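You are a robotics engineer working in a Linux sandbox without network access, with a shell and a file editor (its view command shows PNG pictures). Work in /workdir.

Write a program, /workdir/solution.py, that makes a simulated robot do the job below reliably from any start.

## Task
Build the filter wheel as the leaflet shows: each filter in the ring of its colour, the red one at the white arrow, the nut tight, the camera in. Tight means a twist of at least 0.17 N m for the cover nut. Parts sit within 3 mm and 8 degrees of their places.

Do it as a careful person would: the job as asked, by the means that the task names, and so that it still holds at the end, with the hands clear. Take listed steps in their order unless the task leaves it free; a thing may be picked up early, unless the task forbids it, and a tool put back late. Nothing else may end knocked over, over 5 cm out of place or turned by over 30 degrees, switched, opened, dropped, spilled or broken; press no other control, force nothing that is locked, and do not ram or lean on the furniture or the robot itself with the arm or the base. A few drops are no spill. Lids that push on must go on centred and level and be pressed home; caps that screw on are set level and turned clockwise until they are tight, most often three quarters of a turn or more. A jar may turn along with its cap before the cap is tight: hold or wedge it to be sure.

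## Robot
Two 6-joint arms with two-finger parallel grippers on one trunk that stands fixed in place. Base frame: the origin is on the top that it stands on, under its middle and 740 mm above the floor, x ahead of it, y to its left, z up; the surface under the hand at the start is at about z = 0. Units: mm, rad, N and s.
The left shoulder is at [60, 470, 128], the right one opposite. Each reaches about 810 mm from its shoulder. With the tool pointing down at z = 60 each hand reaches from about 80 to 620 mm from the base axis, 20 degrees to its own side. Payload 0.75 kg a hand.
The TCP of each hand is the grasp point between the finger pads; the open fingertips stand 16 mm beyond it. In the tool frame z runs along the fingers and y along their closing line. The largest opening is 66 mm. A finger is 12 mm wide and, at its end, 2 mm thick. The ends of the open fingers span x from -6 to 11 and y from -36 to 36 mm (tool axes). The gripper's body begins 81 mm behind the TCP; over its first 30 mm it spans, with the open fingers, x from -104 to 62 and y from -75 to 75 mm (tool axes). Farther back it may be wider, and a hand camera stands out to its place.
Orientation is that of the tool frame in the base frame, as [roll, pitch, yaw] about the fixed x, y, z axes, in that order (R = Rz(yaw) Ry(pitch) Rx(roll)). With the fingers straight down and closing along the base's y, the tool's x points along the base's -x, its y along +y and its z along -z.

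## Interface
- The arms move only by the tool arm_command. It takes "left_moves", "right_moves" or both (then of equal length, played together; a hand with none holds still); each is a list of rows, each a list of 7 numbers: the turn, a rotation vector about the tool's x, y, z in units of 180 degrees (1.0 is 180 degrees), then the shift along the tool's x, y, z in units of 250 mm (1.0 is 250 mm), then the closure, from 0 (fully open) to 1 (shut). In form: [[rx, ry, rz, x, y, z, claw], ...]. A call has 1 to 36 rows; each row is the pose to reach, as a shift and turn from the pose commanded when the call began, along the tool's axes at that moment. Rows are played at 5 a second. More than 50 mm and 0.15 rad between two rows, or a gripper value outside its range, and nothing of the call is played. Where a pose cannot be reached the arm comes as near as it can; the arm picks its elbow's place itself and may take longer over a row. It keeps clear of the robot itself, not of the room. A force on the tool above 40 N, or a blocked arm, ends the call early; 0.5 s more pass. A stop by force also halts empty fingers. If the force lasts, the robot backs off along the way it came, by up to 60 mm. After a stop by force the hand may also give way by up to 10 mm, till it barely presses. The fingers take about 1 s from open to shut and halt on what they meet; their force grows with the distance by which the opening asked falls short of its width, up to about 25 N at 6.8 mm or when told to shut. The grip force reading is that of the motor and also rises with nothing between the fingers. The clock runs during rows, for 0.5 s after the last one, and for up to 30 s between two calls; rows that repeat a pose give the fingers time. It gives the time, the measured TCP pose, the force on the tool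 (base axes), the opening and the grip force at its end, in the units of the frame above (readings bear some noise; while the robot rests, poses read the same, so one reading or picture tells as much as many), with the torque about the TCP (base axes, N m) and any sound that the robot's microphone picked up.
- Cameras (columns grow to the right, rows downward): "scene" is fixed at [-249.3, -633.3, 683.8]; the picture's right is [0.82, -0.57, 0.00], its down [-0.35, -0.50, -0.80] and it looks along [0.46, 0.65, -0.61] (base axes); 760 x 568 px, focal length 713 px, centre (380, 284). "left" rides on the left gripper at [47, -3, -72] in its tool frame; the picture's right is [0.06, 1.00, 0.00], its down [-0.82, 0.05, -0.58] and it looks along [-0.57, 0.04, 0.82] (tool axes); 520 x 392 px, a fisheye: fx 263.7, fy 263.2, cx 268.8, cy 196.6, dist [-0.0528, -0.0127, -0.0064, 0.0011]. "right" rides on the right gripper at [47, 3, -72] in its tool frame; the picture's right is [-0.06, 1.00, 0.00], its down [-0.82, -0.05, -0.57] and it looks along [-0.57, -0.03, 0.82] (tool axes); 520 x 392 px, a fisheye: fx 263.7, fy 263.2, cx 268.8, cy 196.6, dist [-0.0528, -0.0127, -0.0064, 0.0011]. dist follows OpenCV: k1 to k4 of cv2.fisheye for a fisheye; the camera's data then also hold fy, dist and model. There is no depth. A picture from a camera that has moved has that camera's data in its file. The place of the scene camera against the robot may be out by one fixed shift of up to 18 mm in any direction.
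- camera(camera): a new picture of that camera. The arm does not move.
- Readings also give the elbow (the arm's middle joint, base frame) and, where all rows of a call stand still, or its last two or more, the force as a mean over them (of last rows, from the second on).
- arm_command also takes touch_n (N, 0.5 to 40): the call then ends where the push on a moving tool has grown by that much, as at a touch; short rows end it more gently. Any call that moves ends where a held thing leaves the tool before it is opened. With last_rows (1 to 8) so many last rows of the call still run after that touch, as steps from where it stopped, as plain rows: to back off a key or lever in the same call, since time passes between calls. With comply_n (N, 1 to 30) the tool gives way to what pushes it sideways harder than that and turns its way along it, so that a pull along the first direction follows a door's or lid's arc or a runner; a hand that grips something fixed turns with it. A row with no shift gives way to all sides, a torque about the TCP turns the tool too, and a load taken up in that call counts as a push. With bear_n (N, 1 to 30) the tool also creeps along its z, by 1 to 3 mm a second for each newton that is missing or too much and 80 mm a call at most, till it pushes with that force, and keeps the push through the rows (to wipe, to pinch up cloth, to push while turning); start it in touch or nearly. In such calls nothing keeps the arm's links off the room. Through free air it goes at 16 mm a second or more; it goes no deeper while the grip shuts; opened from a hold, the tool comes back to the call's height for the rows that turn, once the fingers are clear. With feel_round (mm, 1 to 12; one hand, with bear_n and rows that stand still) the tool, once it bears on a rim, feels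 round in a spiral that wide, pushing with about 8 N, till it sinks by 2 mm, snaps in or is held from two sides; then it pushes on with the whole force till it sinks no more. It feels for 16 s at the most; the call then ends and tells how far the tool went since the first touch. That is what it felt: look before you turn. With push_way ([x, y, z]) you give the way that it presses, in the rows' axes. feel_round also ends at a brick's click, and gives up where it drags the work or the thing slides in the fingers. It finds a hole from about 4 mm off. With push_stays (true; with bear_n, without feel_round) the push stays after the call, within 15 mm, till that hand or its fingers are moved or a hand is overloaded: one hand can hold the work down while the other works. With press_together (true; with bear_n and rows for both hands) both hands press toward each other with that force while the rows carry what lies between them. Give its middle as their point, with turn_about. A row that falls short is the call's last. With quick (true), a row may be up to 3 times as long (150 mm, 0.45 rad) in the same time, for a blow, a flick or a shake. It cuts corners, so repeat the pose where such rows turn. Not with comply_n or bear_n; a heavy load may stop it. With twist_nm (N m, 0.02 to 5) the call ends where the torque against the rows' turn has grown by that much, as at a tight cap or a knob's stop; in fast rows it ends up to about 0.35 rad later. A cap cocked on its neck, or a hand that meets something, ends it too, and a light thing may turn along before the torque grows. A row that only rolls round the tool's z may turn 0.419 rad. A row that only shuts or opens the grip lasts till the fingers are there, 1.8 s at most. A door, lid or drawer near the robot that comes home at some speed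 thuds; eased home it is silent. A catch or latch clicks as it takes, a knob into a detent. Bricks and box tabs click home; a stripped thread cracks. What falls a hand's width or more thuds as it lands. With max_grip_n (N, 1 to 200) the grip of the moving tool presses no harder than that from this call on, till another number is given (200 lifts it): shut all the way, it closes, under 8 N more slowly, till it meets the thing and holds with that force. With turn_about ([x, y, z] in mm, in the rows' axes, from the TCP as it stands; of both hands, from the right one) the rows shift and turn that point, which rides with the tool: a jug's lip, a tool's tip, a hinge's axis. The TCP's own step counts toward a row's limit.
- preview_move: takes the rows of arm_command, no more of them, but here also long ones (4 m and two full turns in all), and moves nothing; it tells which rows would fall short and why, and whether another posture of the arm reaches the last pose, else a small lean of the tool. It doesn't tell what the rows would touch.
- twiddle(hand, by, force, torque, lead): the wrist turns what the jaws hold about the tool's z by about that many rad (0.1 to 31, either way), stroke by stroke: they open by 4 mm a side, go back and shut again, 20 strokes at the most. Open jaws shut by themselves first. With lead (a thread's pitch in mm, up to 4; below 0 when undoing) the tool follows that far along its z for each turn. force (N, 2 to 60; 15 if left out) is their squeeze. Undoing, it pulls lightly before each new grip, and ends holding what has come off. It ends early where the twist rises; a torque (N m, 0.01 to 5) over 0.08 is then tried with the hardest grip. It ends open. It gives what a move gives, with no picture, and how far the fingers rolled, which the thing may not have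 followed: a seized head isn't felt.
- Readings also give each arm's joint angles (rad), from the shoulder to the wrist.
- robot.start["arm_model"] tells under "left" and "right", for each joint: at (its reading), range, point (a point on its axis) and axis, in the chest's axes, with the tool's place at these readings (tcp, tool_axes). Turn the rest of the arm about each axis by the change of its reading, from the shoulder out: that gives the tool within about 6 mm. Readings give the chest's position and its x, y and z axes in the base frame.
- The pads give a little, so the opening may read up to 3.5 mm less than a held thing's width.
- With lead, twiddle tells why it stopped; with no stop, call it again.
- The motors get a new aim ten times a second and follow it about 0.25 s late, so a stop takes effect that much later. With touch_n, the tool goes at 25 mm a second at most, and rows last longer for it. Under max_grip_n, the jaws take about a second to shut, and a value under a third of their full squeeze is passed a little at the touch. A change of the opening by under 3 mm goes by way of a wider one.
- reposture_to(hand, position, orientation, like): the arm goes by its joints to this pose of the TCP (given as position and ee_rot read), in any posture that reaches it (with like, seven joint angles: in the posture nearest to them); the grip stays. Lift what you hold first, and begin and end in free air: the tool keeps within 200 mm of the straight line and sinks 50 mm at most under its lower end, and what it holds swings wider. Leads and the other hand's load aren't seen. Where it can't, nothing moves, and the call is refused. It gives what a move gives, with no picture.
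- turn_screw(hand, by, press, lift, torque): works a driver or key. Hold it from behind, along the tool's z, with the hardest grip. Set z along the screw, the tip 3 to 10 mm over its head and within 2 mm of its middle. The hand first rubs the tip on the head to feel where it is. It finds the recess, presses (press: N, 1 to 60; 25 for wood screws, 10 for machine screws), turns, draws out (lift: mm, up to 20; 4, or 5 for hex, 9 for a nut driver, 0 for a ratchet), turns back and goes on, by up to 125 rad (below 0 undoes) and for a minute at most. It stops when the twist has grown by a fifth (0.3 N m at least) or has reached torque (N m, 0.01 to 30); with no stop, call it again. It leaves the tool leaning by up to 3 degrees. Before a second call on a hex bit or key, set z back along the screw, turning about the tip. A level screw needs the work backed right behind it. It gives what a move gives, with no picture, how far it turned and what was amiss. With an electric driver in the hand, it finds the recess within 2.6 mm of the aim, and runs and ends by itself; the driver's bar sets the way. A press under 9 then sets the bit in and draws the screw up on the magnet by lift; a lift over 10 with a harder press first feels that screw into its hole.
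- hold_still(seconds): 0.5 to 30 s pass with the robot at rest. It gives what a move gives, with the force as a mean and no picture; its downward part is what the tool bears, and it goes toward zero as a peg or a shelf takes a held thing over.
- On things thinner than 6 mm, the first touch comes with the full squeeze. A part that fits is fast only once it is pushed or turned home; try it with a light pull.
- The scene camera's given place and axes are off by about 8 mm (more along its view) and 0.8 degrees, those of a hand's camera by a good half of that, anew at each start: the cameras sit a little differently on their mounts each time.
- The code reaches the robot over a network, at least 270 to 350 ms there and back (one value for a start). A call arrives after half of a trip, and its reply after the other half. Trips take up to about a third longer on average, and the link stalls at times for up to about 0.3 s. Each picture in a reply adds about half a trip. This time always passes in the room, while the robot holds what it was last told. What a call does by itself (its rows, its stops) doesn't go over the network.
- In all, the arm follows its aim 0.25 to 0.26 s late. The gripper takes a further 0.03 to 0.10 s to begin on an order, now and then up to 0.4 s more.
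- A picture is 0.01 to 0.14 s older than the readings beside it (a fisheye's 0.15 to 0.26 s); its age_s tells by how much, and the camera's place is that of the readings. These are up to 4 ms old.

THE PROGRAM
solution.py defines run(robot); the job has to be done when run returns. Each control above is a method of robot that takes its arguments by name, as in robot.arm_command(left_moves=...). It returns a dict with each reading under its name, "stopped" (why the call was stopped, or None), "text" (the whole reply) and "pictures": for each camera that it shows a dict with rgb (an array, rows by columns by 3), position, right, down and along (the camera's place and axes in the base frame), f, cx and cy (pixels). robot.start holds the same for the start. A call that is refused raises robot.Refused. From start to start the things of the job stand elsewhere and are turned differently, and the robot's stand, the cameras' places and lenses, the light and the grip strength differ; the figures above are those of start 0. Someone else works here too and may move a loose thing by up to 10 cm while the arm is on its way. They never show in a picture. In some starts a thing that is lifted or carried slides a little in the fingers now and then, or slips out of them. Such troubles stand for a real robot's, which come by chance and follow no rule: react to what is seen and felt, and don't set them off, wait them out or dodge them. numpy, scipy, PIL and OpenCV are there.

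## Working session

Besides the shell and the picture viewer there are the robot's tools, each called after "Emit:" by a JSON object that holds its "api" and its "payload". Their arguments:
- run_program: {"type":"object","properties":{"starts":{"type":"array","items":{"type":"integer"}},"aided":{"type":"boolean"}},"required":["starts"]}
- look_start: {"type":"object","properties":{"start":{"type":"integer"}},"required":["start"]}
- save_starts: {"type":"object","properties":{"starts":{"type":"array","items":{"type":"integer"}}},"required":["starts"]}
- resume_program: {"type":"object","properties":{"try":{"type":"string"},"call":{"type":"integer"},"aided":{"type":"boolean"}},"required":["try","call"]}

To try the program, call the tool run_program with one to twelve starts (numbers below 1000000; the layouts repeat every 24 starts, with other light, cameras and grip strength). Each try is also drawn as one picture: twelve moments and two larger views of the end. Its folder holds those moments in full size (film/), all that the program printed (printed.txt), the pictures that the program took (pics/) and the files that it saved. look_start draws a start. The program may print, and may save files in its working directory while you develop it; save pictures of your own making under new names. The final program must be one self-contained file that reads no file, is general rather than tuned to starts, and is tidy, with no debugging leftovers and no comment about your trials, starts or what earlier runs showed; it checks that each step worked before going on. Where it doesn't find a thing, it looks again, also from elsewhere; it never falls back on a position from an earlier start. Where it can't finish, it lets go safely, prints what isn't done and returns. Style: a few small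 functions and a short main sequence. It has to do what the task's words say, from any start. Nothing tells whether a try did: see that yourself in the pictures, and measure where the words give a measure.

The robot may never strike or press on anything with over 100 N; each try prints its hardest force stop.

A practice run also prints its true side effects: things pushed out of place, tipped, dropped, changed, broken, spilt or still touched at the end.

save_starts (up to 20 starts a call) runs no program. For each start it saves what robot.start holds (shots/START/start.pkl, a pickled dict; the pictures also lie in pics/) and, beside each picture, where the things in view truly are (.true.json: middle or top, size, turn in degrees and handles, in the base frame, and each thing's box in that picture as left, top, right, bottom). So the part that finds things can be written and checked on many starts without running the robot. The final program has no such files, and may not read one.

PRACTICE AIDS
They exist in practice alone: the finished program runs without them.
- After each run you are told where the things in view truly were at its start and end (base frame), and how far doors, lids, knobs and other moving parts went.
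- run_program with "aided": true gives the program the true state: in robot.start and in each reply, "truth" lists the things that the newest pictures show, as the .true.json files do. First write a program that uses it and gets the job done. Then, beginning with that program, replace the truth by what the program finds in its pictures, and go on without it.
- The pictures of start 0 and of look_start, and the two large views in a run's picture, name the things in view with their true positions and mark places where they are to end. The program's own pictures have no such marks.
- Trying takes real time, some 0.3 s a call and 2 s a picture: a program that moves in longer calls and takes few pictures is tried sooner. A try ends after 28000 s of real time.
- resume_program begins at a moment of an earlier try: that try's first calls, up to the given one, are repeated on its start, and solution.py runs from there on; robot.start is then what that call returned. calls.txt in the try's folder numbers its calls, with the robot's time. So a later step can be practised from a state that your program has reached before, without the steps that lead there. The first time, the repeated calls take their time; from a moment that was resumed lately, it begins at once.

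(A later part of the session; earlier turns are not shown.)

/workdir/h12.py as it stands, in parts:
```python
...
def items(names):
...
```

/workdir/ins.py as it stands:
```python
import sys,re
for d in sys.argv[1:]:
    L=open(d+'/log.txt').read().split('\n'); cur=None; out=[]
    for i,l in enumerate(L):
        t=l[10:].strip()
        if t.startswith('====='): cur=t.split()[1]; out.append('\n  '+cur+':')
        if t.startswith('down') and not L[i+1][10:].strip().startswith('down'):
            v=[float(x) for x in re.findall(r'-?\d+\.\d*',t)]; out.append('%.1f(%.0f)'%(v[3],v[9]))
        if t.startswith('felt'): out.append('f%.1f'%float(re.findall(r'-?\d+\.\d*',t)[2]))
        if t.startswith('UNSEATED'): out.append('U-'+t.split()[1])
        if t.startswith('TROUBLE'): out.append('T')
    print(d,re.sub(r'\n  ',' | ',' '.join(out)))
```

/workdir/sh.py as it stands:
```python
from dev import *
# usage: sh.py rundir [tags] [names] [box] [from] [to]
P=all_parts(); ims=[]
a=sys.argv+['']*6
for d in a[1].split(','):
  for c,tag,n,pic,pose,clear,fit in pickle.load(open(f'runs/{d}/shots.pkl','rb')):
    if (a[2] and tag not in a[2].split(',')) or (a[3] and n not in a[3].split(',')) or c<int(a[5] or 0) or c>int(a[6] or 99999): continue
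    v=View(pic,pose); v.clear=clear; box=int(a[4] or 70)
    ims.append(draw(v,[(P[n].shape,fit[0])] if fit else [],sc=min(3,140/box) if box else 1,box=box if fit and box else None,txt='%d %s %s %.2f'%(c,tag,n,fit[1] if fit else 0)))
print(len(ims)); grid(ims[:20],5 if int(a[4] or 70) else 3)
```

```bash
cd /workdir; python3 ins.py runs/028*; grep -n "===== cover" runs/028_start12/log.txt; awk '/===== cover 1/{f=1} f' runs/028_start12/log.txt | head -60 | cut -c1-200
```

```text
runs/028_start12  | disc: -0.5(9)  | purple: 0.4(8)  | blue: 3.6(6) -0.2(8)  | green: 1.1(8)  | yellow: 0.8(6)  | red: -0.5(11)  | cover: T  | cover: U-yellow  | yellow: T  | yellow: T  | yellow: T  | yellow: T  | yellow: T  | yellow: T  | yellow: T  | yellow: T
runs/028_start15  | disc: -0.2(7)  | purple: 3.2(7) 0.0(7)  | blue: -0.0(8)  | green: 3.7(8) -0.3(8)  | yellow: 0.3(7)  | red: -0.4(6)  | cover: 0.5(8)  | nut: 5.8(8)  | camera: 0.1(13)  | camera: 1.0(10)  | camera: 0.2(9)
runs/028_start48  | disc: -0.4(10)  | purple: T  | purple: -0.9(7)  | blue: -1.5(9)  | green: -0.8(7)  | yellow: 2.3(6) -0.2(8)  | red: -0.6(9)  | cover: 0.0(10)  | nut: 5.8(10)  | camera: -0.2(11)
runs/028_start52  | disc: 36.7(8) f-0.3  | purple: 0.5(8)  | blue: 0.6(6)  | green: T  | green: -0.2(8)  | yellow: -0.1(9)  | red: 0.5(7)  | cover: 0.4(13)  | nut: 5.7(8)  | camera: -0.3(7)
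runs/028_start54  | disc: -0.8(8)  | purple: 2.0(7) 1.8(7) 1.4(7)  | blue: -0.0(6)  | green: -0.5(8)  | yellow: -0.2(8)  | red: -0.4(11)  | cover: 0.4(8)  | nut: 9.7(11) 5.1(9) T  | nut: U-nut T  | nut: T  | nut: T  | nut: T  | nut: T  | nut: T  | nut: T  | nut: T
runs/028_start56  | disc: 0.2(9)  | purple: -0.1(7)  | blue: 0.4(8)  | green: 0.0(8)  | yellow: 3.9(9) -0.0(10)  | red: 3.8(8) 3.4(7) -0.0(10)  | cover: 0.8(7)  | nut: 1.4(14)  | nut: 6.7(7)  | camera: -0.0(13)
runs/028_start57  | disc: 0.5(11)  | purple: 0.2(7)  | blue: 0.9(7)  | green: 1.6(8)  | yellow: -0.0(10)  | red: 0.3(9)  | cover: 0.6(9)  | nut: 6.6(11)  | camera: 10.2(10) 9.5(11) 9.1(10) 9.5(8) -1.7(7)
runs/028_start7  | disc: 50.6(6) 0.3(8)  | purple: -0.0(8)  | blue: 3.9(8) 0.8(9)  | green: 3.3(9) 3.1(8) 2.0(6) 1.5(7) U-green  | green: 0.1(6)  | yellow: 0.7(10)  | red: 1.2(8) U-red  | red: 3.0(6) -0.5(12)  | cover: 0.1(12)  | nut: 1.7(10)  | nut: 0.9(11)  | nut: 6.5(8)  | camera: -3.0(19)  | camera: 1.5(10)  | camera: -0.1(7)
168: 326  597 ===== cover 1
191: 353  656 ===== cover 2
 326  597 ===== cover 1
 331  612   refit red 0.93 [0.1 0.8 1.3 0.2 0.8 0. ]
 331  612   refit yellow 0.90 [-0.2  0.9  1.4 -0.5  1.4 -0. ]
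 331  612   refit green 0.92 [-0.3  0.7  1.2 -0.2  0.5 -0. ]
 331  612   refit blue 0.73 [ 0.3  0.9  0.6  0.4 -0.4  0. ]
 331  612   refit purple 0.81 [ 0.2  0.5  0.9 -0.5  0.2 -0. ]
 331  612   refit disc 0.46 [ 0.2  0.6  0.6  0.7 -0.6 -0.1]
 331  612   refit housing 0.93 [ 0.3  0.5  0.4 -0.   0.6  0.2]
 331  612   review red [ 0.2  0.3 -0.2] tilt 0.3 yaw 0.0 ([223.0, 11.0, 25.0], -26.0, 0, [19.0, 32.0])
 331  612   review yellow [-0.2  0.2 -0.4] tilt 1.3 yaw 0.0 ([252.0, -29.0, 25.0], -138.0, 0, [19.0, 32.0])
 331  612   review green [ 0.9  0.1 -0.8] tilt 0.4 yaw 0.0 ([300.0, -14.0, 25.0], 36.0, 0, [19.0, 32.0])
 331  612   review blue [ 1.3  0.7 -1.5] tilt 0.7 yaw 0.0 ([299.0, 36.0, 25.0], -152.0, 0, [19.0, 32.0])
 331  612   review purple [ 0.6  0.3 -0.7] tilt 0.1 yaw 0.0 ([252.0, 51.0, 25.0], 55.0, 0, [19.0, 32.0])
 331  612   review disc [-0.3  0.3 -0.2] tilt 0.6 yaw 0.1 ([265.0, 11.0, 28.0], -90.0, 0, [17.0, 38.0])
 331  612   housing ([265.0, 10.0, 39.0], -90.0, 0, [9.0, 68.0])
 335  621 find cover [ 186.9 -155.1   16.6] 0.86 err [-1.1  8.7  0.8] tilt 0.2/0 2 | err [-1.2  8.6  0.8] tilt 0.2/0 | err [-1.   8.9  0.6] tilt 0.4/0
 336  621 cost 1.3 lean 0.0 None
 338  629 hover 0.84 0.83 err [-1.2  8.7  0.7] tilt 0.2/0
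 341  636 at grip [-0.4  0.2 -0.1 -0.   0.  -0.1]
 343  637 in hand cover 0.75 [-0.5 -0.1 -0.5 -0.1 -0.2  0. ] open 25.5
 345  639 in hand cover 0.76 [-0.2 -0.  -0.1 -0.  -0.5 -0.1] open 25.5
 347  644    > arm_command stopped in row 8 (right hand): the held thing left the tool; the commanded pose is now the measured one
 347  644 TROUBLE the right hand was stopped in row 8 (right hand): the held thing left the tool; the commanded pose is now the measured one
 353  656 ===== cover 2
 357  666   refit red 0.94 [ 0.  -0.3  0.3 -0.8 -0.9 -0. ]
 357  666   refit yellow 0.27 [-0.1  0.1  1.2  0.4 -0.7  0. ]
 357  666   refit green 0.94 [-0.5  0.1  0.7  0.8  0.5  0. ]
 357  666   refit blue 0.78 [-1.  -0.6  1.2 -0.1  1.7  0. ]
 357  666   refit purple 0.87 [-0.3 -0.4  0.6 -0.6  0.4 -0. ]
 357  666   refit disc 0.43 [-0.   0.   0.3  0.1  0.4 -0.1]
 357  666   refit housing 0.75 [-0.2  0.   0.2 -0.2 -0.4 -0.1]
 357  666   review red [ 0.3 -0.1 -0.4] tilt 1.2 yaw 0.0 ([223.0, 11.0, 25.0], -26.0, 0, [19.0, 32.0])
 357  666   review yellow [-0.1  0.1 -0.7] tilt 1.2 yaw 0.0 ([252.0, -29.0, 25.0], -138.0, 0, [19.0, 32.0])
 357  666   UNSEATED yellow False
 357  666   review green [ 0.4  0.1 -0.2] tilt 0.6 yaw 0.0 ([300.0, -14.0, 25.0], 36.0, 0, [19.0, 32.0])
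 357  666   review blue [ 0.3  0.2 -0.5] tilt 0.7 yaw 0.0 ([299.0, 36.0, 25.0], -152.0, 0, [19.0, 32.0])
 357  666   review purple [ 0.3 -0.1 -0.6] tilt 0.8 yaw 0.0 ([252.0, 51.0, 25.0], 55.0, 0, [19.0, 32.0])
 357  666   review disc [-0.1  0.3 -0.1] tilt 0.6 yaw 0.1 ([265.0, 11.0, 28.0], -90.0, 0, [17.0, 38.0])
 357  666   housing ([265.0, 10.0, 39.0], -90.0, 0, [9.0, 68.0])
 357  666 ===== yellow 2
 361  676 find yellow [245.3 -28.6  24.8] 0.19 err [-1.2 -1.1  3.5] tilt 4.8/0 0
 386  721 find yellow [ 356.2 -380.3   13.3] 0.03 err [ 107.6 -361.4  -10.7] tilt 39.1/0 0 | err [ -26.  -327.   -12.7] tilt 27.8/0 | err [ 120.3 -448.5  -17.7] tilt 20.9/0 | err [ 122.8 -446.3  -16.1
 390  731 find yellow [ 223.1 -355.4   11.7] 0.15 err [ -26.3 -327.8  -11.8] tilt 32.1/0 0
 395  742 find yellow [251.8 -27.1  12.6] 0.20 err [ 3.5  2.1 -4.2] tilt 30.2/0 0
 422  791 find yellow [ 500.1 -419.8   13.3] 0.14 err [ 247.7 -392.4   -8.3] tilt 34.7/0 0 | err [ 123.8 -382.   -13.7] tilt 39.5/0
 428  804 find yellow [ 373.4 -408.9   12. ] 0.17 err [ 122.3 -383.   -15.6] tilt 42.3/0 0
 428  804 TROUBLE the yellow part is nowhere to be seen
 431  810 ===== yellow 3
 455  854 find yellow [ 356.4 -380.2   13. ] 0.00 err [ 107.1 -353.2  -12.4] tilt 39.5/0 0
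 461  865 find yellow [253.2 -29.9   8.7] 0.20 err [ 3.7  2.6 -7.1] tilt 29.5/0 0
 487  915 find yellow [ 500.1 -419.8   13.3] 0.07 err [ 248.3 -390.4  -17.2] tilt 20.6/0 0
 487  915 TROUBLE the yellow part is nowhere to be seen
 491  925 ===== yellow 4
 516  968 find yellow [ 357.2 -383.2   11.6] 0.04 err [ 106.  -365.6  -12.4] tilt 41.3/0 0
 521  977 find yellow [251.9 -28.6  12. ] 0.04 err [ 8.3  2.4 -9.6] tilt 28.1/0 0
 525  988 find yellow [ 210.7 -351.6   12.8] 0.13 err [ -37.9 -325.1  -17. ] tilt 38.7/0 0
 553 1041 find yellow [ 501.8 -420.8   12.1] 0.13 err [ 253.9 -395.6  -11.3] tilt 29.0/0 0
 553 1041 TROUBLE the yellow part is nowhere to be seen
 557 1051 ===== yellow 5
 581 1094 find yellow [ 357.3 -379.    13.5] 0.03 err [ 110.9 -358.4   -7. ] tilt 32.5/0 0 | err [ 119.6 -447.4  -16.8] tilt 22.8/0
```

View /workdir/runs/028_start12/film.png

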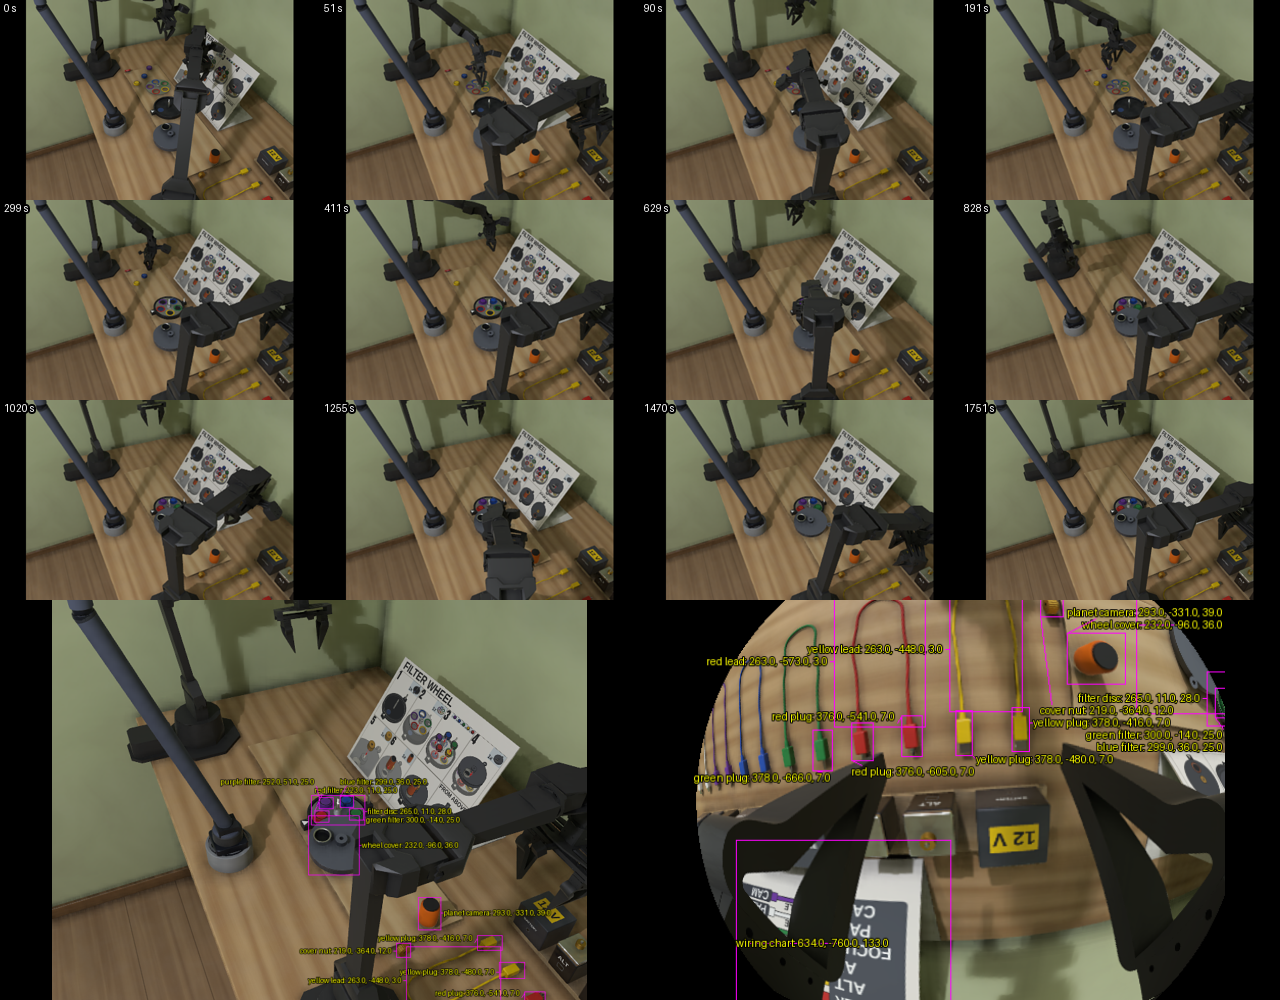

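```bash
cd /workdir && export OMP_NUM_THREADS=1; awk '/===== nut 1/{f=1} f' runs/028_start54/log.txt | grep -v "turned\|in hand" | head -48 | cut -c1-200; python3 sh.py 028_start54 regrip,find,refit nut 45 | tail -1
```

```text
 403  727 ===== nut 1
 407  736 find nut [ 226.1 -378.5   15.5] 0.81 err [ 6.2 -2.2  0.4] tilt 0.8/0 2 | err [ 5.9 -1.7  2.2] tilt 1.1/0 | err [-24.5 -60.2  11.3] tilt 77.9/0 | err [ 6.2 -2.5  2.2] tilt 3.5/0 | err [111.1 
 408  736 cost 0.5 lean 0.0 None
 410  745 hover 0.75 0.83 err [ 6.2 -1.8  1.6] tilt 1.7/0
 420  760 at grip [ 0.2  0.4 -0.7 -0.1 -0.5  0.1]
 427  770   refit cover 0.72 [-0.7 -0.3  0.8 -0.  -0.2  0.2]
 431  777 over seat [ 0.3 -0.2 15.4  0.3 -0.1 -0.1] ([265.0, 10.0, 80.0], -150.0, 1, [72.0, 87.0]) ([275.0, 9.0, 41.0], -90.0, 0, [25.0, 56.0])
 432  778     down 12.4 [ 0.5  0.5 13.9  0.6 -0.  -0.2] [0.7, 2.0, 0.3]
 433  779     down 9.4 [ 0.6  0.  11.3  0.2 -0.  -0.1] [0.4, 0.0, 2.2]
 434  780     down 6.4 [ 0.6 -0.1  9.7  0.2  0.   0.2] [0.6, 1.0, 11.0]
 436  782   refit cover 0.69 [-0.3  0.   0.  -0.2 -0.1 -0.2]
 438  785 over seat [-0.1  0.  13.4  0.4  0.4  0.2] ([264.0, 10.0, 78.0], -150.0, 0, [70.0, 85.0]) ([275.0, 9.0, 41.0], -90.0, 0, [25.0, 56.0])
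 439  787     down 10.4 [ 0.9  0.5 12.2  0.6  0.2 -0.1] [1.7, 2.0, 0.9]
 440  788     down 7.4 [ 0.1 -1.3  8.2  0.4  0.3 -0.3] [2.6, 4.0, 1.4]
 441  789     down 4.4 [ 0.9 -1.   5.2  0.6  0.2 -0.2] [1.0, 2.5, 4.9]
 442  790     down 1.4 [ 0.9 -1.   5.1  0.6  0.2 -0.2] [0.5, 1.6, 8.8]
 446  801 stroke 0.08 4.2
 450  809 regrip 0.65 [-1.5  0.5 -4.7  0.9  0.1  0. ] 4.3 ([265.0, 9.0, 69.0], -26.0, 0, [61.0, 76.0]) ([275.0, 10.0, 41.0], -90.0, 0, [25.0, 56.0])
 461  832 stroke 0.13 2.1
 465  840 regrip 0.52 [-0.6 -1.3 -3.3  0.8 -0.1  0. ] 2.6 ([265.0, 9.0, 68.0], 4.0, 0, [60.0, 75.0]) ([275.0, 10.0, 41.0], -90.0, 0, [25.0, 56.0])
 474  859 stroke 0.11 2.1
 478  866 regrip 0.67 [-2.1  2.  -2.2  0.1  0.1  0. ] 2.5 ([265.0, 10.0, 67.0], 35.0, 0, [60.0, 75.0]) ([275.0, 11.0, 41.0], -90.0, 0, [25.0, 56.0])
 488  888 stroke 0.11 0.3
 492  895 regrip 0.65 [-0.1  1.8 -1.4  0.9 -0.8  0. ] 0.9 ([266.0, 11.0, 66.0], 65.0, 0, [59.0, 74.0]) ([275.0, 11.0, 41.0], -90.0, 0, [25.0, 56.0])
 505  920 stroke 0.07 0.0
 509  927 regrip 0.75 [-0.5  1.9 -2.3  1.  -0.8  0. ] 0.5 ([266.0, 11.0, 65.0], 94.0, 0, [58.0, 73.0]) ([275.0, 12.0, 41.0], -90.0, 0, [25.0, 56.0])
 520  948 stroke 0.10 -0.6
 524  956 regrip 0.70 [-1.   0.6 -2.4  0.8 -0.9  0. ] -0.2 ([266.0, 12.0, 64.0], 125.0, 0, [57.0, 72.0]) ([275.0, 12.0, 41.0], -90.0, 0, [25.0, 56.0])
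 536  980    > arm_command stopped in row 6 (right hand): the torque grew by the amount asked; the commanded pose is now the measured one
 542  987 stroke 0.32 -2.1
 546  994 regrip 0.59 [-0.   0.1 -3.7  1.2 -0.1  0. ] -0.7 ([266.0, 12.0, 63.0], -170.0, 0, [56.0, 71.0]) ([276.0, 13.0, 41.0], -90.0, 0, [25.0, 56.0])
 555 1008    > arm_command stopped in row 6 (right hand): the torque grew by the amount asked; the commanded pose is now the measured one
 557 1010    > arm_command stopped in row 4 (right hand): the torque grew by the amount asked; the commanded pose is now the measured one
 558 1012 stroke 0.14 -0.5
 561 1014 TROUBLE the nut is not under the hand
 567 1030 ===== nut 2
 571 1040   refit nut 0.06 [ 0.6  0.3  0.7 -1.6  0.8 -0.1]
 571 1040   refit cover 0.72 [ 1.8  3.5 -1.   0.1  0.3 -0. ]
 571 1040   review nut [12.4 -1.5  0.4] tilt 2.1 yaw 0.0 ([266.0, 12.0, 63.0], -173.0, 0, [56.0, 71.0])
 571 1040   UNSEATED nut False
 571 1040   review cover [ 0.7  3.3 -0.2] tilt 0.1 yaw 0.0 ([276.0, 13.0, 41.0], -90.0, 0, [25.0, 56.0])
 571 1040   housing ([266.0, 12.0, 39.0], -90.0, 0, [9.0, 68.0])
 576 1054 find nut [276.   12.9  64.4] 0.14 err [12.6  1.2  1.7] tilt 7.2/0 0 | err [-12.9 -31.6 -39.7] tilt 87.9/0 | err [ -9.4 -31.8 -40.1] tilt 90.6/0
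 581 1070 NUT REVERSED
 581 1070 find nut [253.3 -15.1  20.4] 0.00 err [-11.3 -27.9 -39.6] tilt 92.1/0 0 | err [ 10.6  11.8 -43.6] tilt 89.3/0 | err [ 15.4  34.8 -42.7] tilt 17.8/0
 586 1086 find nut [275.5  28.1  16.8] 0.05 err [ 11.    9.9 -43.4] tilt 83.7/0 0 | err [-16.9 -25.9 -41.9] tilt 5.9/0
 591 1104 find nut [248.7 -11.   20.2] 0.00 err [-16.9 -25.9 -41.9] tilt 5.9/0 0 | err [ 52.1  28.6 -47.3] tilt 90.5/0 | err [ 15.8  30.4 -36.7] tilt 72.9/0 | err [ 11.9  12.6 -39.5] tilt 79.9/0
 596 1120 find nut [316.5  44.2  13.2] 0.00 err [ 54.8  30.  -47.3] tilt 83.5/0 0 | err [  5.  -10.7 -36.7] tilt 78.9/0 | err [ 10.8 -34.4 -39.3] tilt 79.2/0
123
```

View /workdir/v/a.png

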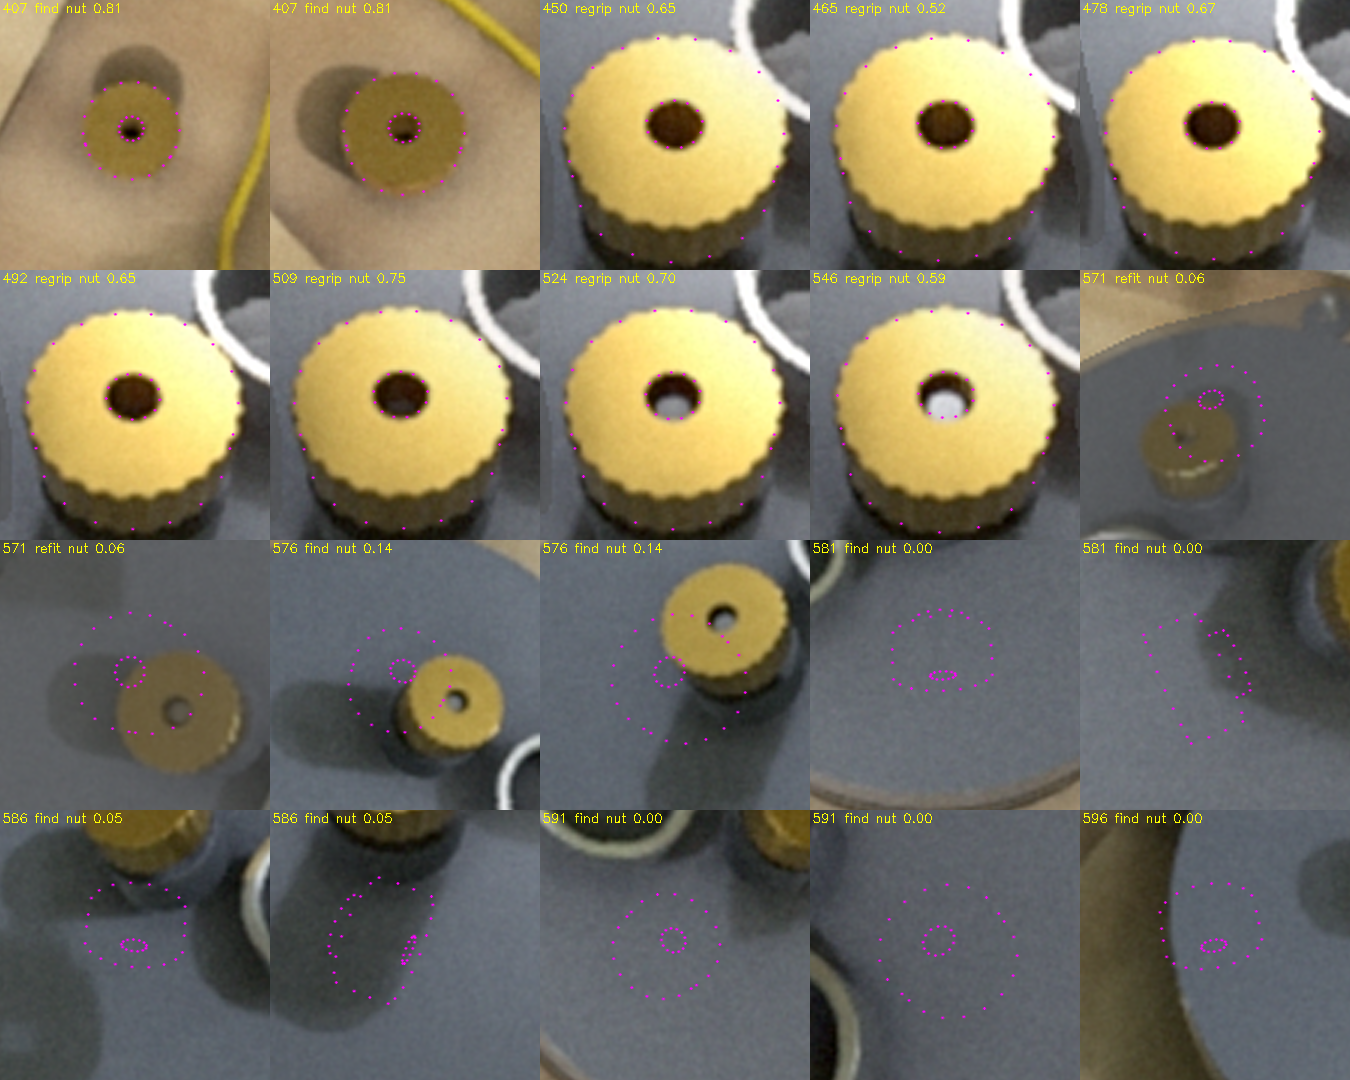

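```bash
cd /workdir && awk '$1>=524 && $1<=567' runs/028_start54/log.txt | cut -c1-220; for s in 15 7 48 52 56 57; do echo $s; grep "turned" runs/028_start$s/log.txt | tail -9 | cut -c1-100; grep "stroke" runs/028_start$s/log.txt | awk '{printf "%s/%s ",$4,$5}'; echo; done
```

```text
 524  956 regrip 0.70 [-1.   0.6 -2.4  0.8 -0.9  0. ] -0.2 ([266.0, 12.0, 64.0], 125.0, 0, [57.0, 72.0]) ([275.0, 12.0, 41.0], -90.0, 0, [25.0, 56.0])
 532  966 in hand nut 0.82 [ 1.3  0.  -0.5  0.  -0.2 -0. ] open 23.5
 533  971   turned -1.34 twist 0.02 [-0.8, -0.4, 9.6] 23.5 20.9 None
 534  974   turned 0.15 twist 0.09 [-1.2, -2.7, 14.1] 23.5 21.1 None
 535  978   turned 1.66 twist 0.06 [-1.7, -5.9, 10.5] 23.5 21.1 None
 536  980    > arm_command stopped in row 6 (right hand): the torque grew by the amount asked; the commanded pose is now the measured one
 536  980   turned 2.23 twist -0.16 [1.1, 1.9, 0.8] 23.5 21.0 stopped in row 6 (right hand): the torque grew by the amount
 537  981   turned 2.30 twist 0.32 [0.8, 0.9, 8.4] 23.8 20.5 None
 538  982   turned 2.39 twist 0.26 [0.1, -0.5, 4.8] 24.0 20.9 None
 539  984   turned 2.48 twist 0.18 [0.1, 1.2, 8.5] 24.0 20.5 None
 540  985   turned 2.57 twist 0.14 [0.7, 3.2, 8.8] 24.0 20.4 None
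 541  986   turned 2.90 twist 0.25 [0.2, -1.8, 5.8] 23.5 20.9 None
 542  987 stroke 0.32 -2.1
 546  994 regrip 0.59 [-0.   0.1 -3.7  1.2 -0.1  0. ] -0.7 ([266.0, 12.0, 63.0], -170.0, 0, [56.0, 71.0]) ([276.0, 13.0, 41.0], -90.0, 0, [25.0, 56.0])
 554 1004 in hand nut 0.77 [ 2.   0.  -0.7  0.3 -2.4 -0. ] open 24.0
 555 1008    > arm_command stopped in row 6 (right hand): the torque grew by the amount asked; the commanded pose is now the measured one
 555 1008   turned -2.22 twist -0.14 [1.3, 2.6, 0.9] 22.8 21.6 stopped in row 6 (right hand): the torque grew by the amount
 556 1009   turned -2.15 twist 0.14 [1.7, 1.0, 8.6] 22.0 21.5 None
 557 1010    > arm_command stopped in row 4 (right hand): the torque grew by the amount asked; the commanded pose is now the measured one
 557 1010   turned -1.93 twist -0.15 [1.6, 1.5, 0.8] 19.0 20.9 stopped in row 4 (right hand): the torque grew by the amount
 558 1012 stroke 0.14 -0.5
 561 1014 TROUBLE the nut is not under the hand
 567 1030 ===== nut 2
15
 518  944   turned 2.90 twist 0.11 [-1.7, -4.5, 7.3] 23.4 33.3 None
 532  966   turned -1.30 twist 0.06 [1.1, 0.9, 5.4] 23.4 32.9 None
 533  969   turned 0.19 twist 0.07 [0.2, -0.5, 9.2] 23.4 32.8 None
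 534  973   turned 1.69 twist 0.08 [-0.7, -2.8, 9.4] 23.4 33.4 None
 535  975   turned 2.90 twist 0.11 [0.2, -2.0, 12.1] 23.4 32.6 None
 547  994   turned -2.28 twist -0.10 [1.2, 2.0, 2.2] 23.4 32.9 stopped in row 5 (right hand): the to
 548  996   turned -2.21 twist 0.24 [-0.2, -0.8, 8.1] 23.4 32.9 None
 549  997   turned -2.12 twist 0.29 [-0.3, -0.5, 8.9] 23.4 32.5 None
 550  998   turned -2.03 twist 0.33 [0.0, -0.6, 7.2] 23.4 32.7 None
0.08/5.2 0.09/3.6 0.09/2.6 0.14/1.1 0.10/0.4 0.11/-0.5 0.11/-1.0 0.33/-0.2 
7
 671 1200   turned 1.68 twist 0.05 [-0.6, -0.9, 12.5] 23.4 28.2 None
 672 1203   turned 2.90 twist 0.07 [-0.3, -1.9, 10.7] 23.4 27.7 None
 686 1226   turned -1.31 twist 0.10 [-1.6, 1.6, 6.1] 23.5 27.6 None
 687 1229   turned 0.19 twist 0.06 [0.3, 0.8, 9.2] 23.5 28.3 None
 688 1232   turned 1.69 twist 0.07 [-0.5, -2.3, 9.0] 23.5 27.9 None
 689 1235   turned 2.90 twist 0.09 [-0.1, -2.1, 9.2] 23.4 28.2 None
 703 1256   turned -2.15 twist -0.13 [1.4, 2.0, 1.8] 23.5 28.3 stopped in row 6 (right hand): the to
 704 1257   turned -2.09 twist 0.27 [-0.2, -1.3, 6.5] 23.5 27.9 None
 705 1258   turned -2.00 twist 0.36 [1.3, -0.4, 7.8] 23.6 27.7 None
0.04/5.2 0.10/4.0 0.11/3.5 0.09/2.4 0.07/1.9 0.07/0.9 0.10/0.2 0.36/2.4 
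48
 526  952   turned 1.69 twist 0.11 [-2.4, -3.5, 5.7] 23.2 32.9 None
 527  955   turned 2.90 twist 0.07 [-3.1, -4.8, 9.5] 23.2 33.1 None
 541  976   turned -1.30 twist 0.11 [-2.7, -5.3, 10.2] 23.2 33.1 None
 542  979   turned 0.20 twist 0.11 [-2.6, -5.2, 9.6] 23.2 32.8 None
 543  983   turned 1.70 twist 0.08 [-1.8, -4.4, 8.5] 23.2 33.2 None
 544  986   turned 2.90 twist 0.10 [-2.8, -5.0, 10.8] 23.2 33.1 None
 558 1007   turned -2.12 twist -0.08 [1.6, 1.6, 2.5] 23.2 32.9 stopped in row 7 (right hand): the to
 559 1008   turned -2.05 twist 0.25 [-0.1, -0.7, 8.7] 23.2 33.6 None
 560 1010   turned -1.97 twist 0.35 [-0.1, -1.9, 6.2] 23.2 33.4 None
0.09/5.2 0.09/4.9 0.08/3.9 0.10/3.9 0.08/2.3 0.11/0.6 0.11/-0.5 0.35/0.1 
52
 508  955   turned 1.67 twist 0.10 [-0.7, -3.6, 10.7] 23.1 32.4 None
 509  958   turned 2.90 twist 0.06 [-1.5, -3.9, 11.4] 23.1 32.8 None
 522  980   turned -1.29 twist 0.08 [-1.8, -6.1, 8.4] 23.5 32.9 None
 523  984   turned 0.21 twist 0.09 [-1.4, -6.4, 11.1] 23.1 32.6 None
 524  987   turned 1.71 twist 0.09 [-1.1, -5.3, 7.6] 23.1 32.6 None
 525  990   turned 2.90 twist 0.11 [-1.3, -6.5, 9.1] 23.5 32.8 None
 539 1013   turned -1.41 twist -0.22 [0.1, 0.1, 1.3] 23.5 32.6 stopped in row 12 (right hand): the t
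 540 1015   turned -1.34 twist 0.27 [0.1, -1.3, 9.0] 23.5 32.9 None
 541 1016   turned -1.26 twist 0.35 [-1.0, -2.2, 4.0] 23.5 32.8 None
0.09/5.3 0.10/4.4 0.12/3.1 0.09/2.2 0.09/0.5 0.10/-0.5 0.11/-1.5 0.35/-0.8 
56
 546  996   turned 2.90 twist 0.07 [0.1, -1.7, 12.2] 23.0 33.1 None
 560 1019   turned -1.32 twist 0.07 [-4.4, -10.8, 0.8] 23.4 32.6 None
 561 1022   turned 0.18 twist 0.07 [-3.3, -6.8, 4.5] 23.0 33.0 None
 562 1025   turned 1.68 twist 0.05 [-2.2, -3.7, 8.2] 23.0 32.9 None
 563 1028   turned 2.90 twist 0.12 [-4.1, -7.8, 2.4] 23.0 33.4 None
 577 1050   turned -1.30 twist 0.11 [-1.5, -6.2, 1.8] 23.4 33.5 None
 578 1053   turned 0.20 twist 0.07 [-1.1, -1.8, 9.0] 23.4 32.7 None
 579 1056   turned 1.19 twist -0.24 [-2.9, -6.2, -4.5] 23.4 33.4 stopped in row 9 (right hand): the 
 580 1057   turned 1.25 twist 0.39 [1.4, 2.3, 9.0] 23.4 33.2 None
0.12/4.3 0.11/3.2 0.10/2.9 0.10/1.8 0.10/1.2 0.12/0.6 0.39/0.1 
57
 491  900   turned -1.32 twist 0.05 [-0.9, -3.3, 6.7] 23.3 32.6 None
 492  904   turned 0.18 twist 0.08 [-1.4, -4.3, 10.1] 23.1 32.6 None
 493  907   turned 1.68 twist 0.05 [-1.3, -3.2, 11.5] 23.3 32.7 None
 494  910   turned 2.90 twist 0.08 [-1.8, -4.5, 10.4] 23.1 32.8 None
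 505  929   turned -1.31 twist 0.10 [-1.1, -1.2, 10.2] 23.3 33.3 None
 506  932   turned 0.19 twist 0.09 [-0.7, -3.5, 8.8] 23.1 33.0 None
 507  935   turned 1.69 twist 0.13 [-0.8, -2.2, 11.2] 23.1 32.9 None
 508  938   turned 2.64 twist -0.26 [1.2, 2.9, 1.3] 23.3 32.6 stopped in row 9 (right hand): the tor
 509  939   turned 2.70 twist 0.35 [0.8, 1.5, 8.0] 23.3 32.9 None
0.09/5.7 0.12/3.9 0.13/3.0 0.13/2.4 0.12/1.4 0.08/-0.1 0.35/0.1 
```

```bash
cd /workdir && export OMP_NUM_THREADS=1; awk '/===== camera 1/{f=1} f' runs/028_start57/log.txt | grep -v "down" | cut -c1-190; awk '/===== green 1/{f=1} /===== yellow/{f=0} f' runs/028_start7/log.txt | grep -v "down\|refit [bp]" | cut -c1-190; python3 sh.py 028_start57 hand,refit camera,cover 130 560| tail -1
```

```text
 518  957 ===== camera 1
 522  966 find camera [ 290.3 -380.7   32.6] 0.67 err [ 0.1 -0.2 -0.6] tilt 0.6/0 2 | err [-0.3  0.2  5. ] tilt 0.5/0 | err [-1.3 -0.7  3.5] tilt 1.8/0
 523  966 cost 0.4 lean 0.0 None
 525  972 hover 0.61 0.71 err [ 0.  -0.3 -0.7] tilt 0.2/0
 533  985 at grip [-0.3 -0.  -1.3  0.3 -0.2 -0.3]
 535  987 in hand camera 0.57 [ 2.1 -0.2 -0.6 -0.2  2.7  0.1] open 35.5
 537  989 in hand camera 0.58 [ 0.3  0.  -0.1  0.1  0.3 -0. ] open 35.5
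 541  997 in hand camera 0.57 [ 0.1 -0.1 -0.1  0.1 -0.1 -0. ] open 35.5
 541  997   refit nut 0.11 [-0.8 -0.3 -0.3  0.4 -0.3  0. ]
 541  997   refit cover 0.80 [ 0.2  0.2 -0.5 -0.2 -0.2  0.2]
 544 1002 over seat [-0.1  0.1 13.4  0.1 -0.6  0.1] ([224.0, 15.0, 88.0], -173.0, 4, [57.0, 120.0]) ([276.0, 14.0, 41.0], -90.0, 0, [25.0, 56.0])
 548 1006 in hand camera 0.58 [ 0.3  0.   0.  -0.1  0.3  0.1] open 35.5
 548 1006   refit nut 0.00 [0. 0. 0. 0. 0. 0.]
 548 1006   refit cover 0.46 [-0.   0.   0.3 -0.2  0.1 -0. ]
 555 1015 over seat [ 0.1 -0.2 13.9  0.3  0.2  0.2] ([225.0, 15.0, 89.0], -173.0, 4, [57.0, 120.0]) ([276.0, 14.0, 41.0], -90.0, 0, [25.0, 56.0])
 560 1021 in hand camera 0.54 [ 0.1  0.1 -0.1 -0.1  0.1  0. ] open 35.5
 560 1021   refit nut 0.00 [0. 0. 0. 0. 0. 0.]
 560 1021   refit cover 0.49 [-0.1 -0.2  0.5  0.1  0.2 -0.2]
 563 1025 over seat [-0.3  0.3 13.6  0.1  0.2  0.1] ([225.0, 16.0, 89.0], -172.0, 3, [58.0, 121.0]) ([276.0, 14.0, 41.0], -90.0, 0, [25.0, 56.0])
 568 1031 in hand camera 0.55 [ 0.   0.1 -0.1 -0.1 -0.   0. ] open 35.5
 568 1031   refit nut 0.00 [0. 0. 0. 0. 0. 0.]
 568 1031   refit cover 0.55 [ 0.3  0.4 -0.1  0.  -0.2  0.2]
 575 1040 over seat [ 0.4 -1.  11.  -0.2 -0.5  0.1] ([224.0, 15.0, 86.0], -173.0, 4, [55.0, 118.0]) ([276.0, 14.0, 41.0], -90.0, 0, [25.0, 56.0])
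 578 1043 in hand camera 0.55 [ 0.3 -0.1  0.2  0.1  0.3 -0. ] open 35.5
 578 1043   refit nut 0.00 [0. 0. 0. 0. 0. 0.]
 578 1043   refit cover 0.55 [ 0.2  0.1 -0.   0.2  0.1 -0.2]
 583 1050 over seat [ 0.1  0.3 13.9  0.2  0.3 -0.2] ([226.0, 15.0, 89.0], -173.0, 4, [58.0, 121.0]) ([276.0, 14.0, 41.0], -90.0, 0, [25.0, 56.0])
 597 1070   refit camera 0.63 [-0.3 -0.4  1.2 -0.6  0.6 -0. ]
 597 1070   refit nut 0.78 [-0.4 -0.3  0.5 -1.5  1.5 -0.1]
 597 1070   refit cover 0.70 [-0.4 -0.2 -0.2 -0.3  0.1  0.1]
 597 1070   review camera [-0.4 -0.8 -0.3] tilt 0.5 yaw 0.0 ([225.0, 15.0, 74.0], -172.0, 0, [44.0, 104.0])
 597 1070   review nut [-0.3 -1.3  0.2] tilt 1.9 yaw 0.0 ([266.0, 13.0, 63.0], -68.0, 0, [56.0, 71.0])
 597 1070   review cover [ 0.1  0.3 -0. ] tilt 0.3 yaw 0.0 ([276.0, 14.0, 41.0], -90.0, 0, [25.0, 56.0])
 597 1070   housing ([266.0, 13.0, 39.0], -90.0, 0, [9.0, 68.0])
 600 1078 cpu 105.4
 214  417 ===== green 1
 218  425 find green [376.8 250.3   9.7] 0.78 err [-1.2  0.7  0.9] tilt 34.6/35 2 | err [-1.4  0.5  1.9] tilt 34.6/35 | err [-2.2  1.2  3.3] tilt 34.6/35
 219  425   short 12.3 lean 17.2
 220  425 cost 12.5 lean 17.2 None
 222  434 hover 0.75 0.77 err [-1.4  0.6  1.7] tilt 34.6/35
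 230  446 at grip [-0.3 -0.4 -0.5  0.1 -0.   0.2]
 232  448 in hand green 0.78 [-0.9 -0.2 -0.6 -0.1  1.2 -0.2] open 30.4
 234  451 in hand green 0.75 [-0.6 -0.1  0.3 -0.  -2.5  0. ] open 30.4
 240  468 in hand green 0.57 [ 0.1  0.  -0.3 -0.   0.2 -0. ] open 30.4
 240  468   refit disc 0.78 [ 0.4  0.4  0.9  0.3  0.1 -0.1]
 247  478 over seat [ 0.2 -0.3  8.7 -0.1 -0.5 -0.3] ([300.0, -66.0, 33.0], -12.0, 1, [27.0, 40.0]) ([266.0, -40.0, 28.0], -90.0, 0, [17.0, 38.0])
 252  484 in hand green 0.64 [-1.1  0.   0.4  0.1 -1.7  0.2] open 30.4
 252  484   refit disc 0.65 [-0.  -0.3 -0.1 -0.1  0.2  0.1]
 259  494 over seat [ 0.1 -1.3  9.6 -0.5 -0.4  0.1] ([301.0, -68.0, 35.0], -12.0, 6, [27.0, 44.0]) ([266.0, -40.0, 28.0], -90.0, 0, [17.0, 38.0])
 266  502 in hand green 0.64 [-0.2  0.1  0.7  0.1  0.1  0.2] open 30.4
 266  502   refit disc 0.71 [ 0.2  0.   0.6  0.  -0.1 -0.1]
 273  511 over seat [-0.3  1.2  6.5 -0.1  0.4  0.1] ([302.0, -65.0, 33.0], -11.0, 5, [25.0, 41.0]) ([266.0, -41.0, 28.0], -90.0, 0, [17.0, 38.0])
 278  517 in hand green 0.60 [ 0.1 -0.1 -0.2 -0.2 -0.2 -0.4] open 30.4
 278  517   refit disc 0.73 [ 0.1  0.  -0.4  0.1  0.1  0.2]
 284  525 over seat [-0.1 -0.2  6.5 -0.1 -0.1  0.1] ([300.0, -66.0, 33.0], -12.0, 6, [24.0, 41.0]) ([266.0, -40.0, 28.0], -90.0, 0, [17.0, 38.0])
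 295  546   refit green 0.73 [ 1.5 -1.1 -0.3 -4.1 -6.2  0. ]
 295  546   refit disc 0.70 [-0.3 -0.3 -0.7 -0.2 -0.3 -0.1]
 295  546   refit housing 0.86 [ 0.1 -0.1  0.  -0.1  0.3 -0.1]
 295  546   review green [ 0.9 -0.7  1.7] tilt 7.5 yaw 0.0 ([300.0, -66.0, 27.0], -12.0, 9, [18.0, 37.0])
 295  546   UNSEATED green True
 295  546   review blue [ 0.1 -0.3 -0.6] tilt 0.2 yaw 0.0 ([299.0, -16.0, 25.0], -144.0, 0, [19.0, 32.0])
 295  546   review purple [ 0.4 -0.2 -0.1] tilt 0.4 yaw 0.0 ([253.0, -1.0, 25.0], 85.0, 0, [19.0, 32.0])
 295  546   review disc [ 0.3 -0.4 -0.3] tilt 0.3 yaw 0.3 ([266.0, -41.0, 28.0], -90.0, 0, [17.0, 38.0])
 295  546   housing ([265.0, -40.0, 39.0], -90.0, 0, [9.0, 68.0])
 295  546 ===== green 2
 300  561 find green [307.7 -64.9  27.3] 0.95 err [-0.6  0.2  1.5] tilt 11.8/9 2 | err [0.2 0.4 2.2] tilt 22.4/9 | err [-0.6  0.2  1.3] tilt 10.5/9
 301  561 cost 5.6 lean 8.6 None
 303  565 hover 0.94 0.96 err [-0.7  0.1  1.7] tilt 10.6/9
 308  574 at grip [ 0.3 -0.1 -1.  -0.   0.2  0.3]
 310  576 in hand green 0.66 [-0.1 -0.6  0.2 -0.7 -2.9 -0.8] open 30.5
 311  576 in hand green 0.67 [-0.3 -0.1  0.3  0.  -0.8  0. ] open 30.5
 311  576   refit disc 0.70 [-0.3 -0.2 -0.2  0.5  0.3 -0.6]
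 313  580 over seat [-0.1 -0.2  4.6  0.2 -0.2 -0.2] ([299.0, -66.0, 31.0], -15.0, 5, [23.0, 39.0]) ([266.0, -41.0, 28.0], -91.0, 0, [17.0, 38.0])
 323  597   refit green 0.91 [-0.4 -0.3 -0.8  0.3 -0.1  0. ]
 323  597   refit disc 0.71 [-0.7 -0.2 -0.  -0.1 -0.7 -0.5]
 323  597   refit housing 0.92 [-0.4 -0.5 -0.2  0.3 -0.3  0.2]
 323  597   review green [ 0.4  0.4 -1. ] tilt 0.8 yaw 0.0 ([299.0, -66.0, 25.0], -15.0, 0, [19.0, 32.0])
 323  597   review blue [ 0.   0.  -1.1] tilt 0.6 yaw 0.0 ([299.0, -17.0, 25.0], -145.0, 0, [19.0, 32.0])
 323  597   review purple [ 0.6  0.1 -1. ] tilt 0.1 yaw 0.0 ([253.0, -1.0, 25.0], 84.0, 0, [19.0, 32.0])
 323  597   review disc [-0.2 -0.2 -0.2] tilt 0.3 yaw 1.5 ([266.0, -41.0, 28.0], -91.0, 0, [17.0, 38.0])
 323  597   housing ([265.0, -40.0, 39.0], -90.0, 0, [9.0, 68.0])
10
```

View /workdir/v/a.png

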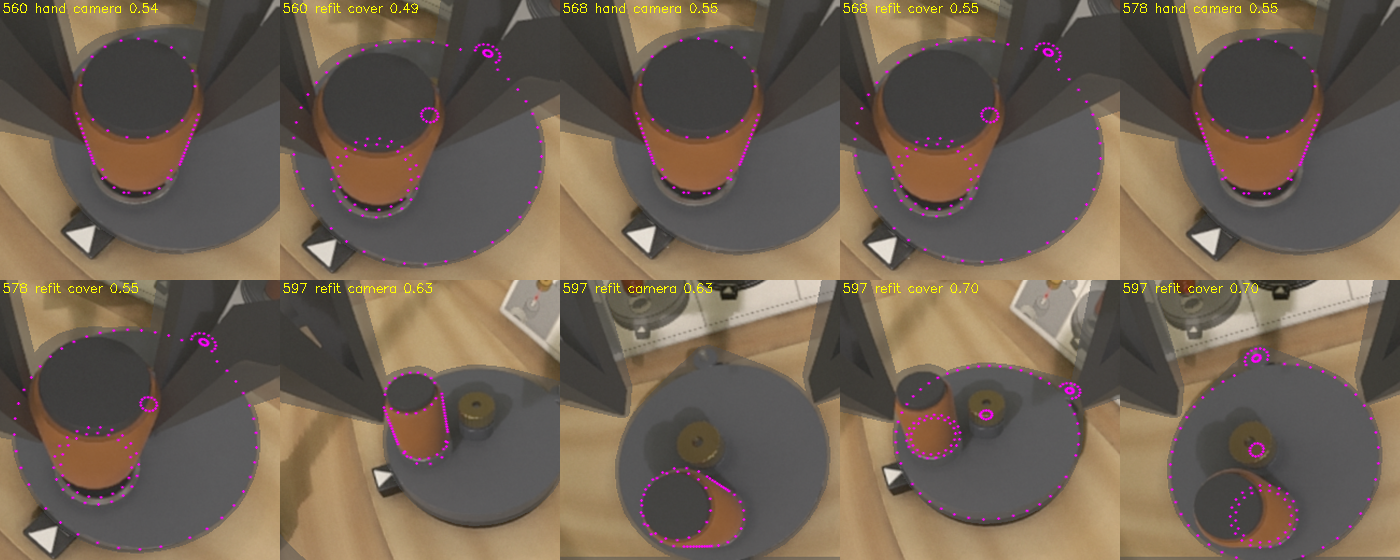

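```bash
cd /workdir && export OMP_NUM_THREADS=1; python3 sh.py 028_start7 hand green 70 | tail -1; grep -h "in hand" runs/028*/log.txt runs/024*/log.txt runs/022*/log.txt -B1 | grep -A1 "at grip" | grep "in hand" | grep -v "open 0.0" | sed 's/\(red\|green\|blue\|yellow\|purple\)/filter/' | python3 -c "
import sys,re,numpy as np,collections
np.set_printoptions(precision=2,suppress=True)
D=collections.defaultdict(list)
for l in sys.stdin: D[l.split()[4]].append([float(x) for x in re.findall(r'-?\d+\.\d*',l)])
for k,v in D.items(): v=np.array(v); print(k,len(v),np.median(v,0),v.std(0))"
```

```text
8
disc 17 [ 0.8 -0.2 -0.2 -0.6 -0.1  0.1 -0.1 19.4] [0.07 0.74 0.43 0.69 0.17 0.29 0.14 0.24]
filter 81 [ 0.78  0.   -0.1  -0.3  -0.1  -0.4   0.   30.4 ] [0.06 0.78 0.31 0.76 0.36 1.   0.43 0.15]
cover 15 [ 0.84 -0.4   0.1  -0.4  -0.1  -0.2   0.1  25.5 ] [0.04 0.54 0.4  0.25 0.1  0.1  0.23 0.1 ]
nut 22 [ 0.8  -0.1   0.05 -0.15  0.1  -0.15  0.   23.7 ] [0.15 0.62 0.24 0.69 0.39 2.02 0.6  0.23]
camera 19 [ 0.49  0.6   0.1  -1.1   0.    0.1   0.   35.7 ] [0.15 1.11 0.24 1.58 0.38 1.36 0.88 0.17]
```

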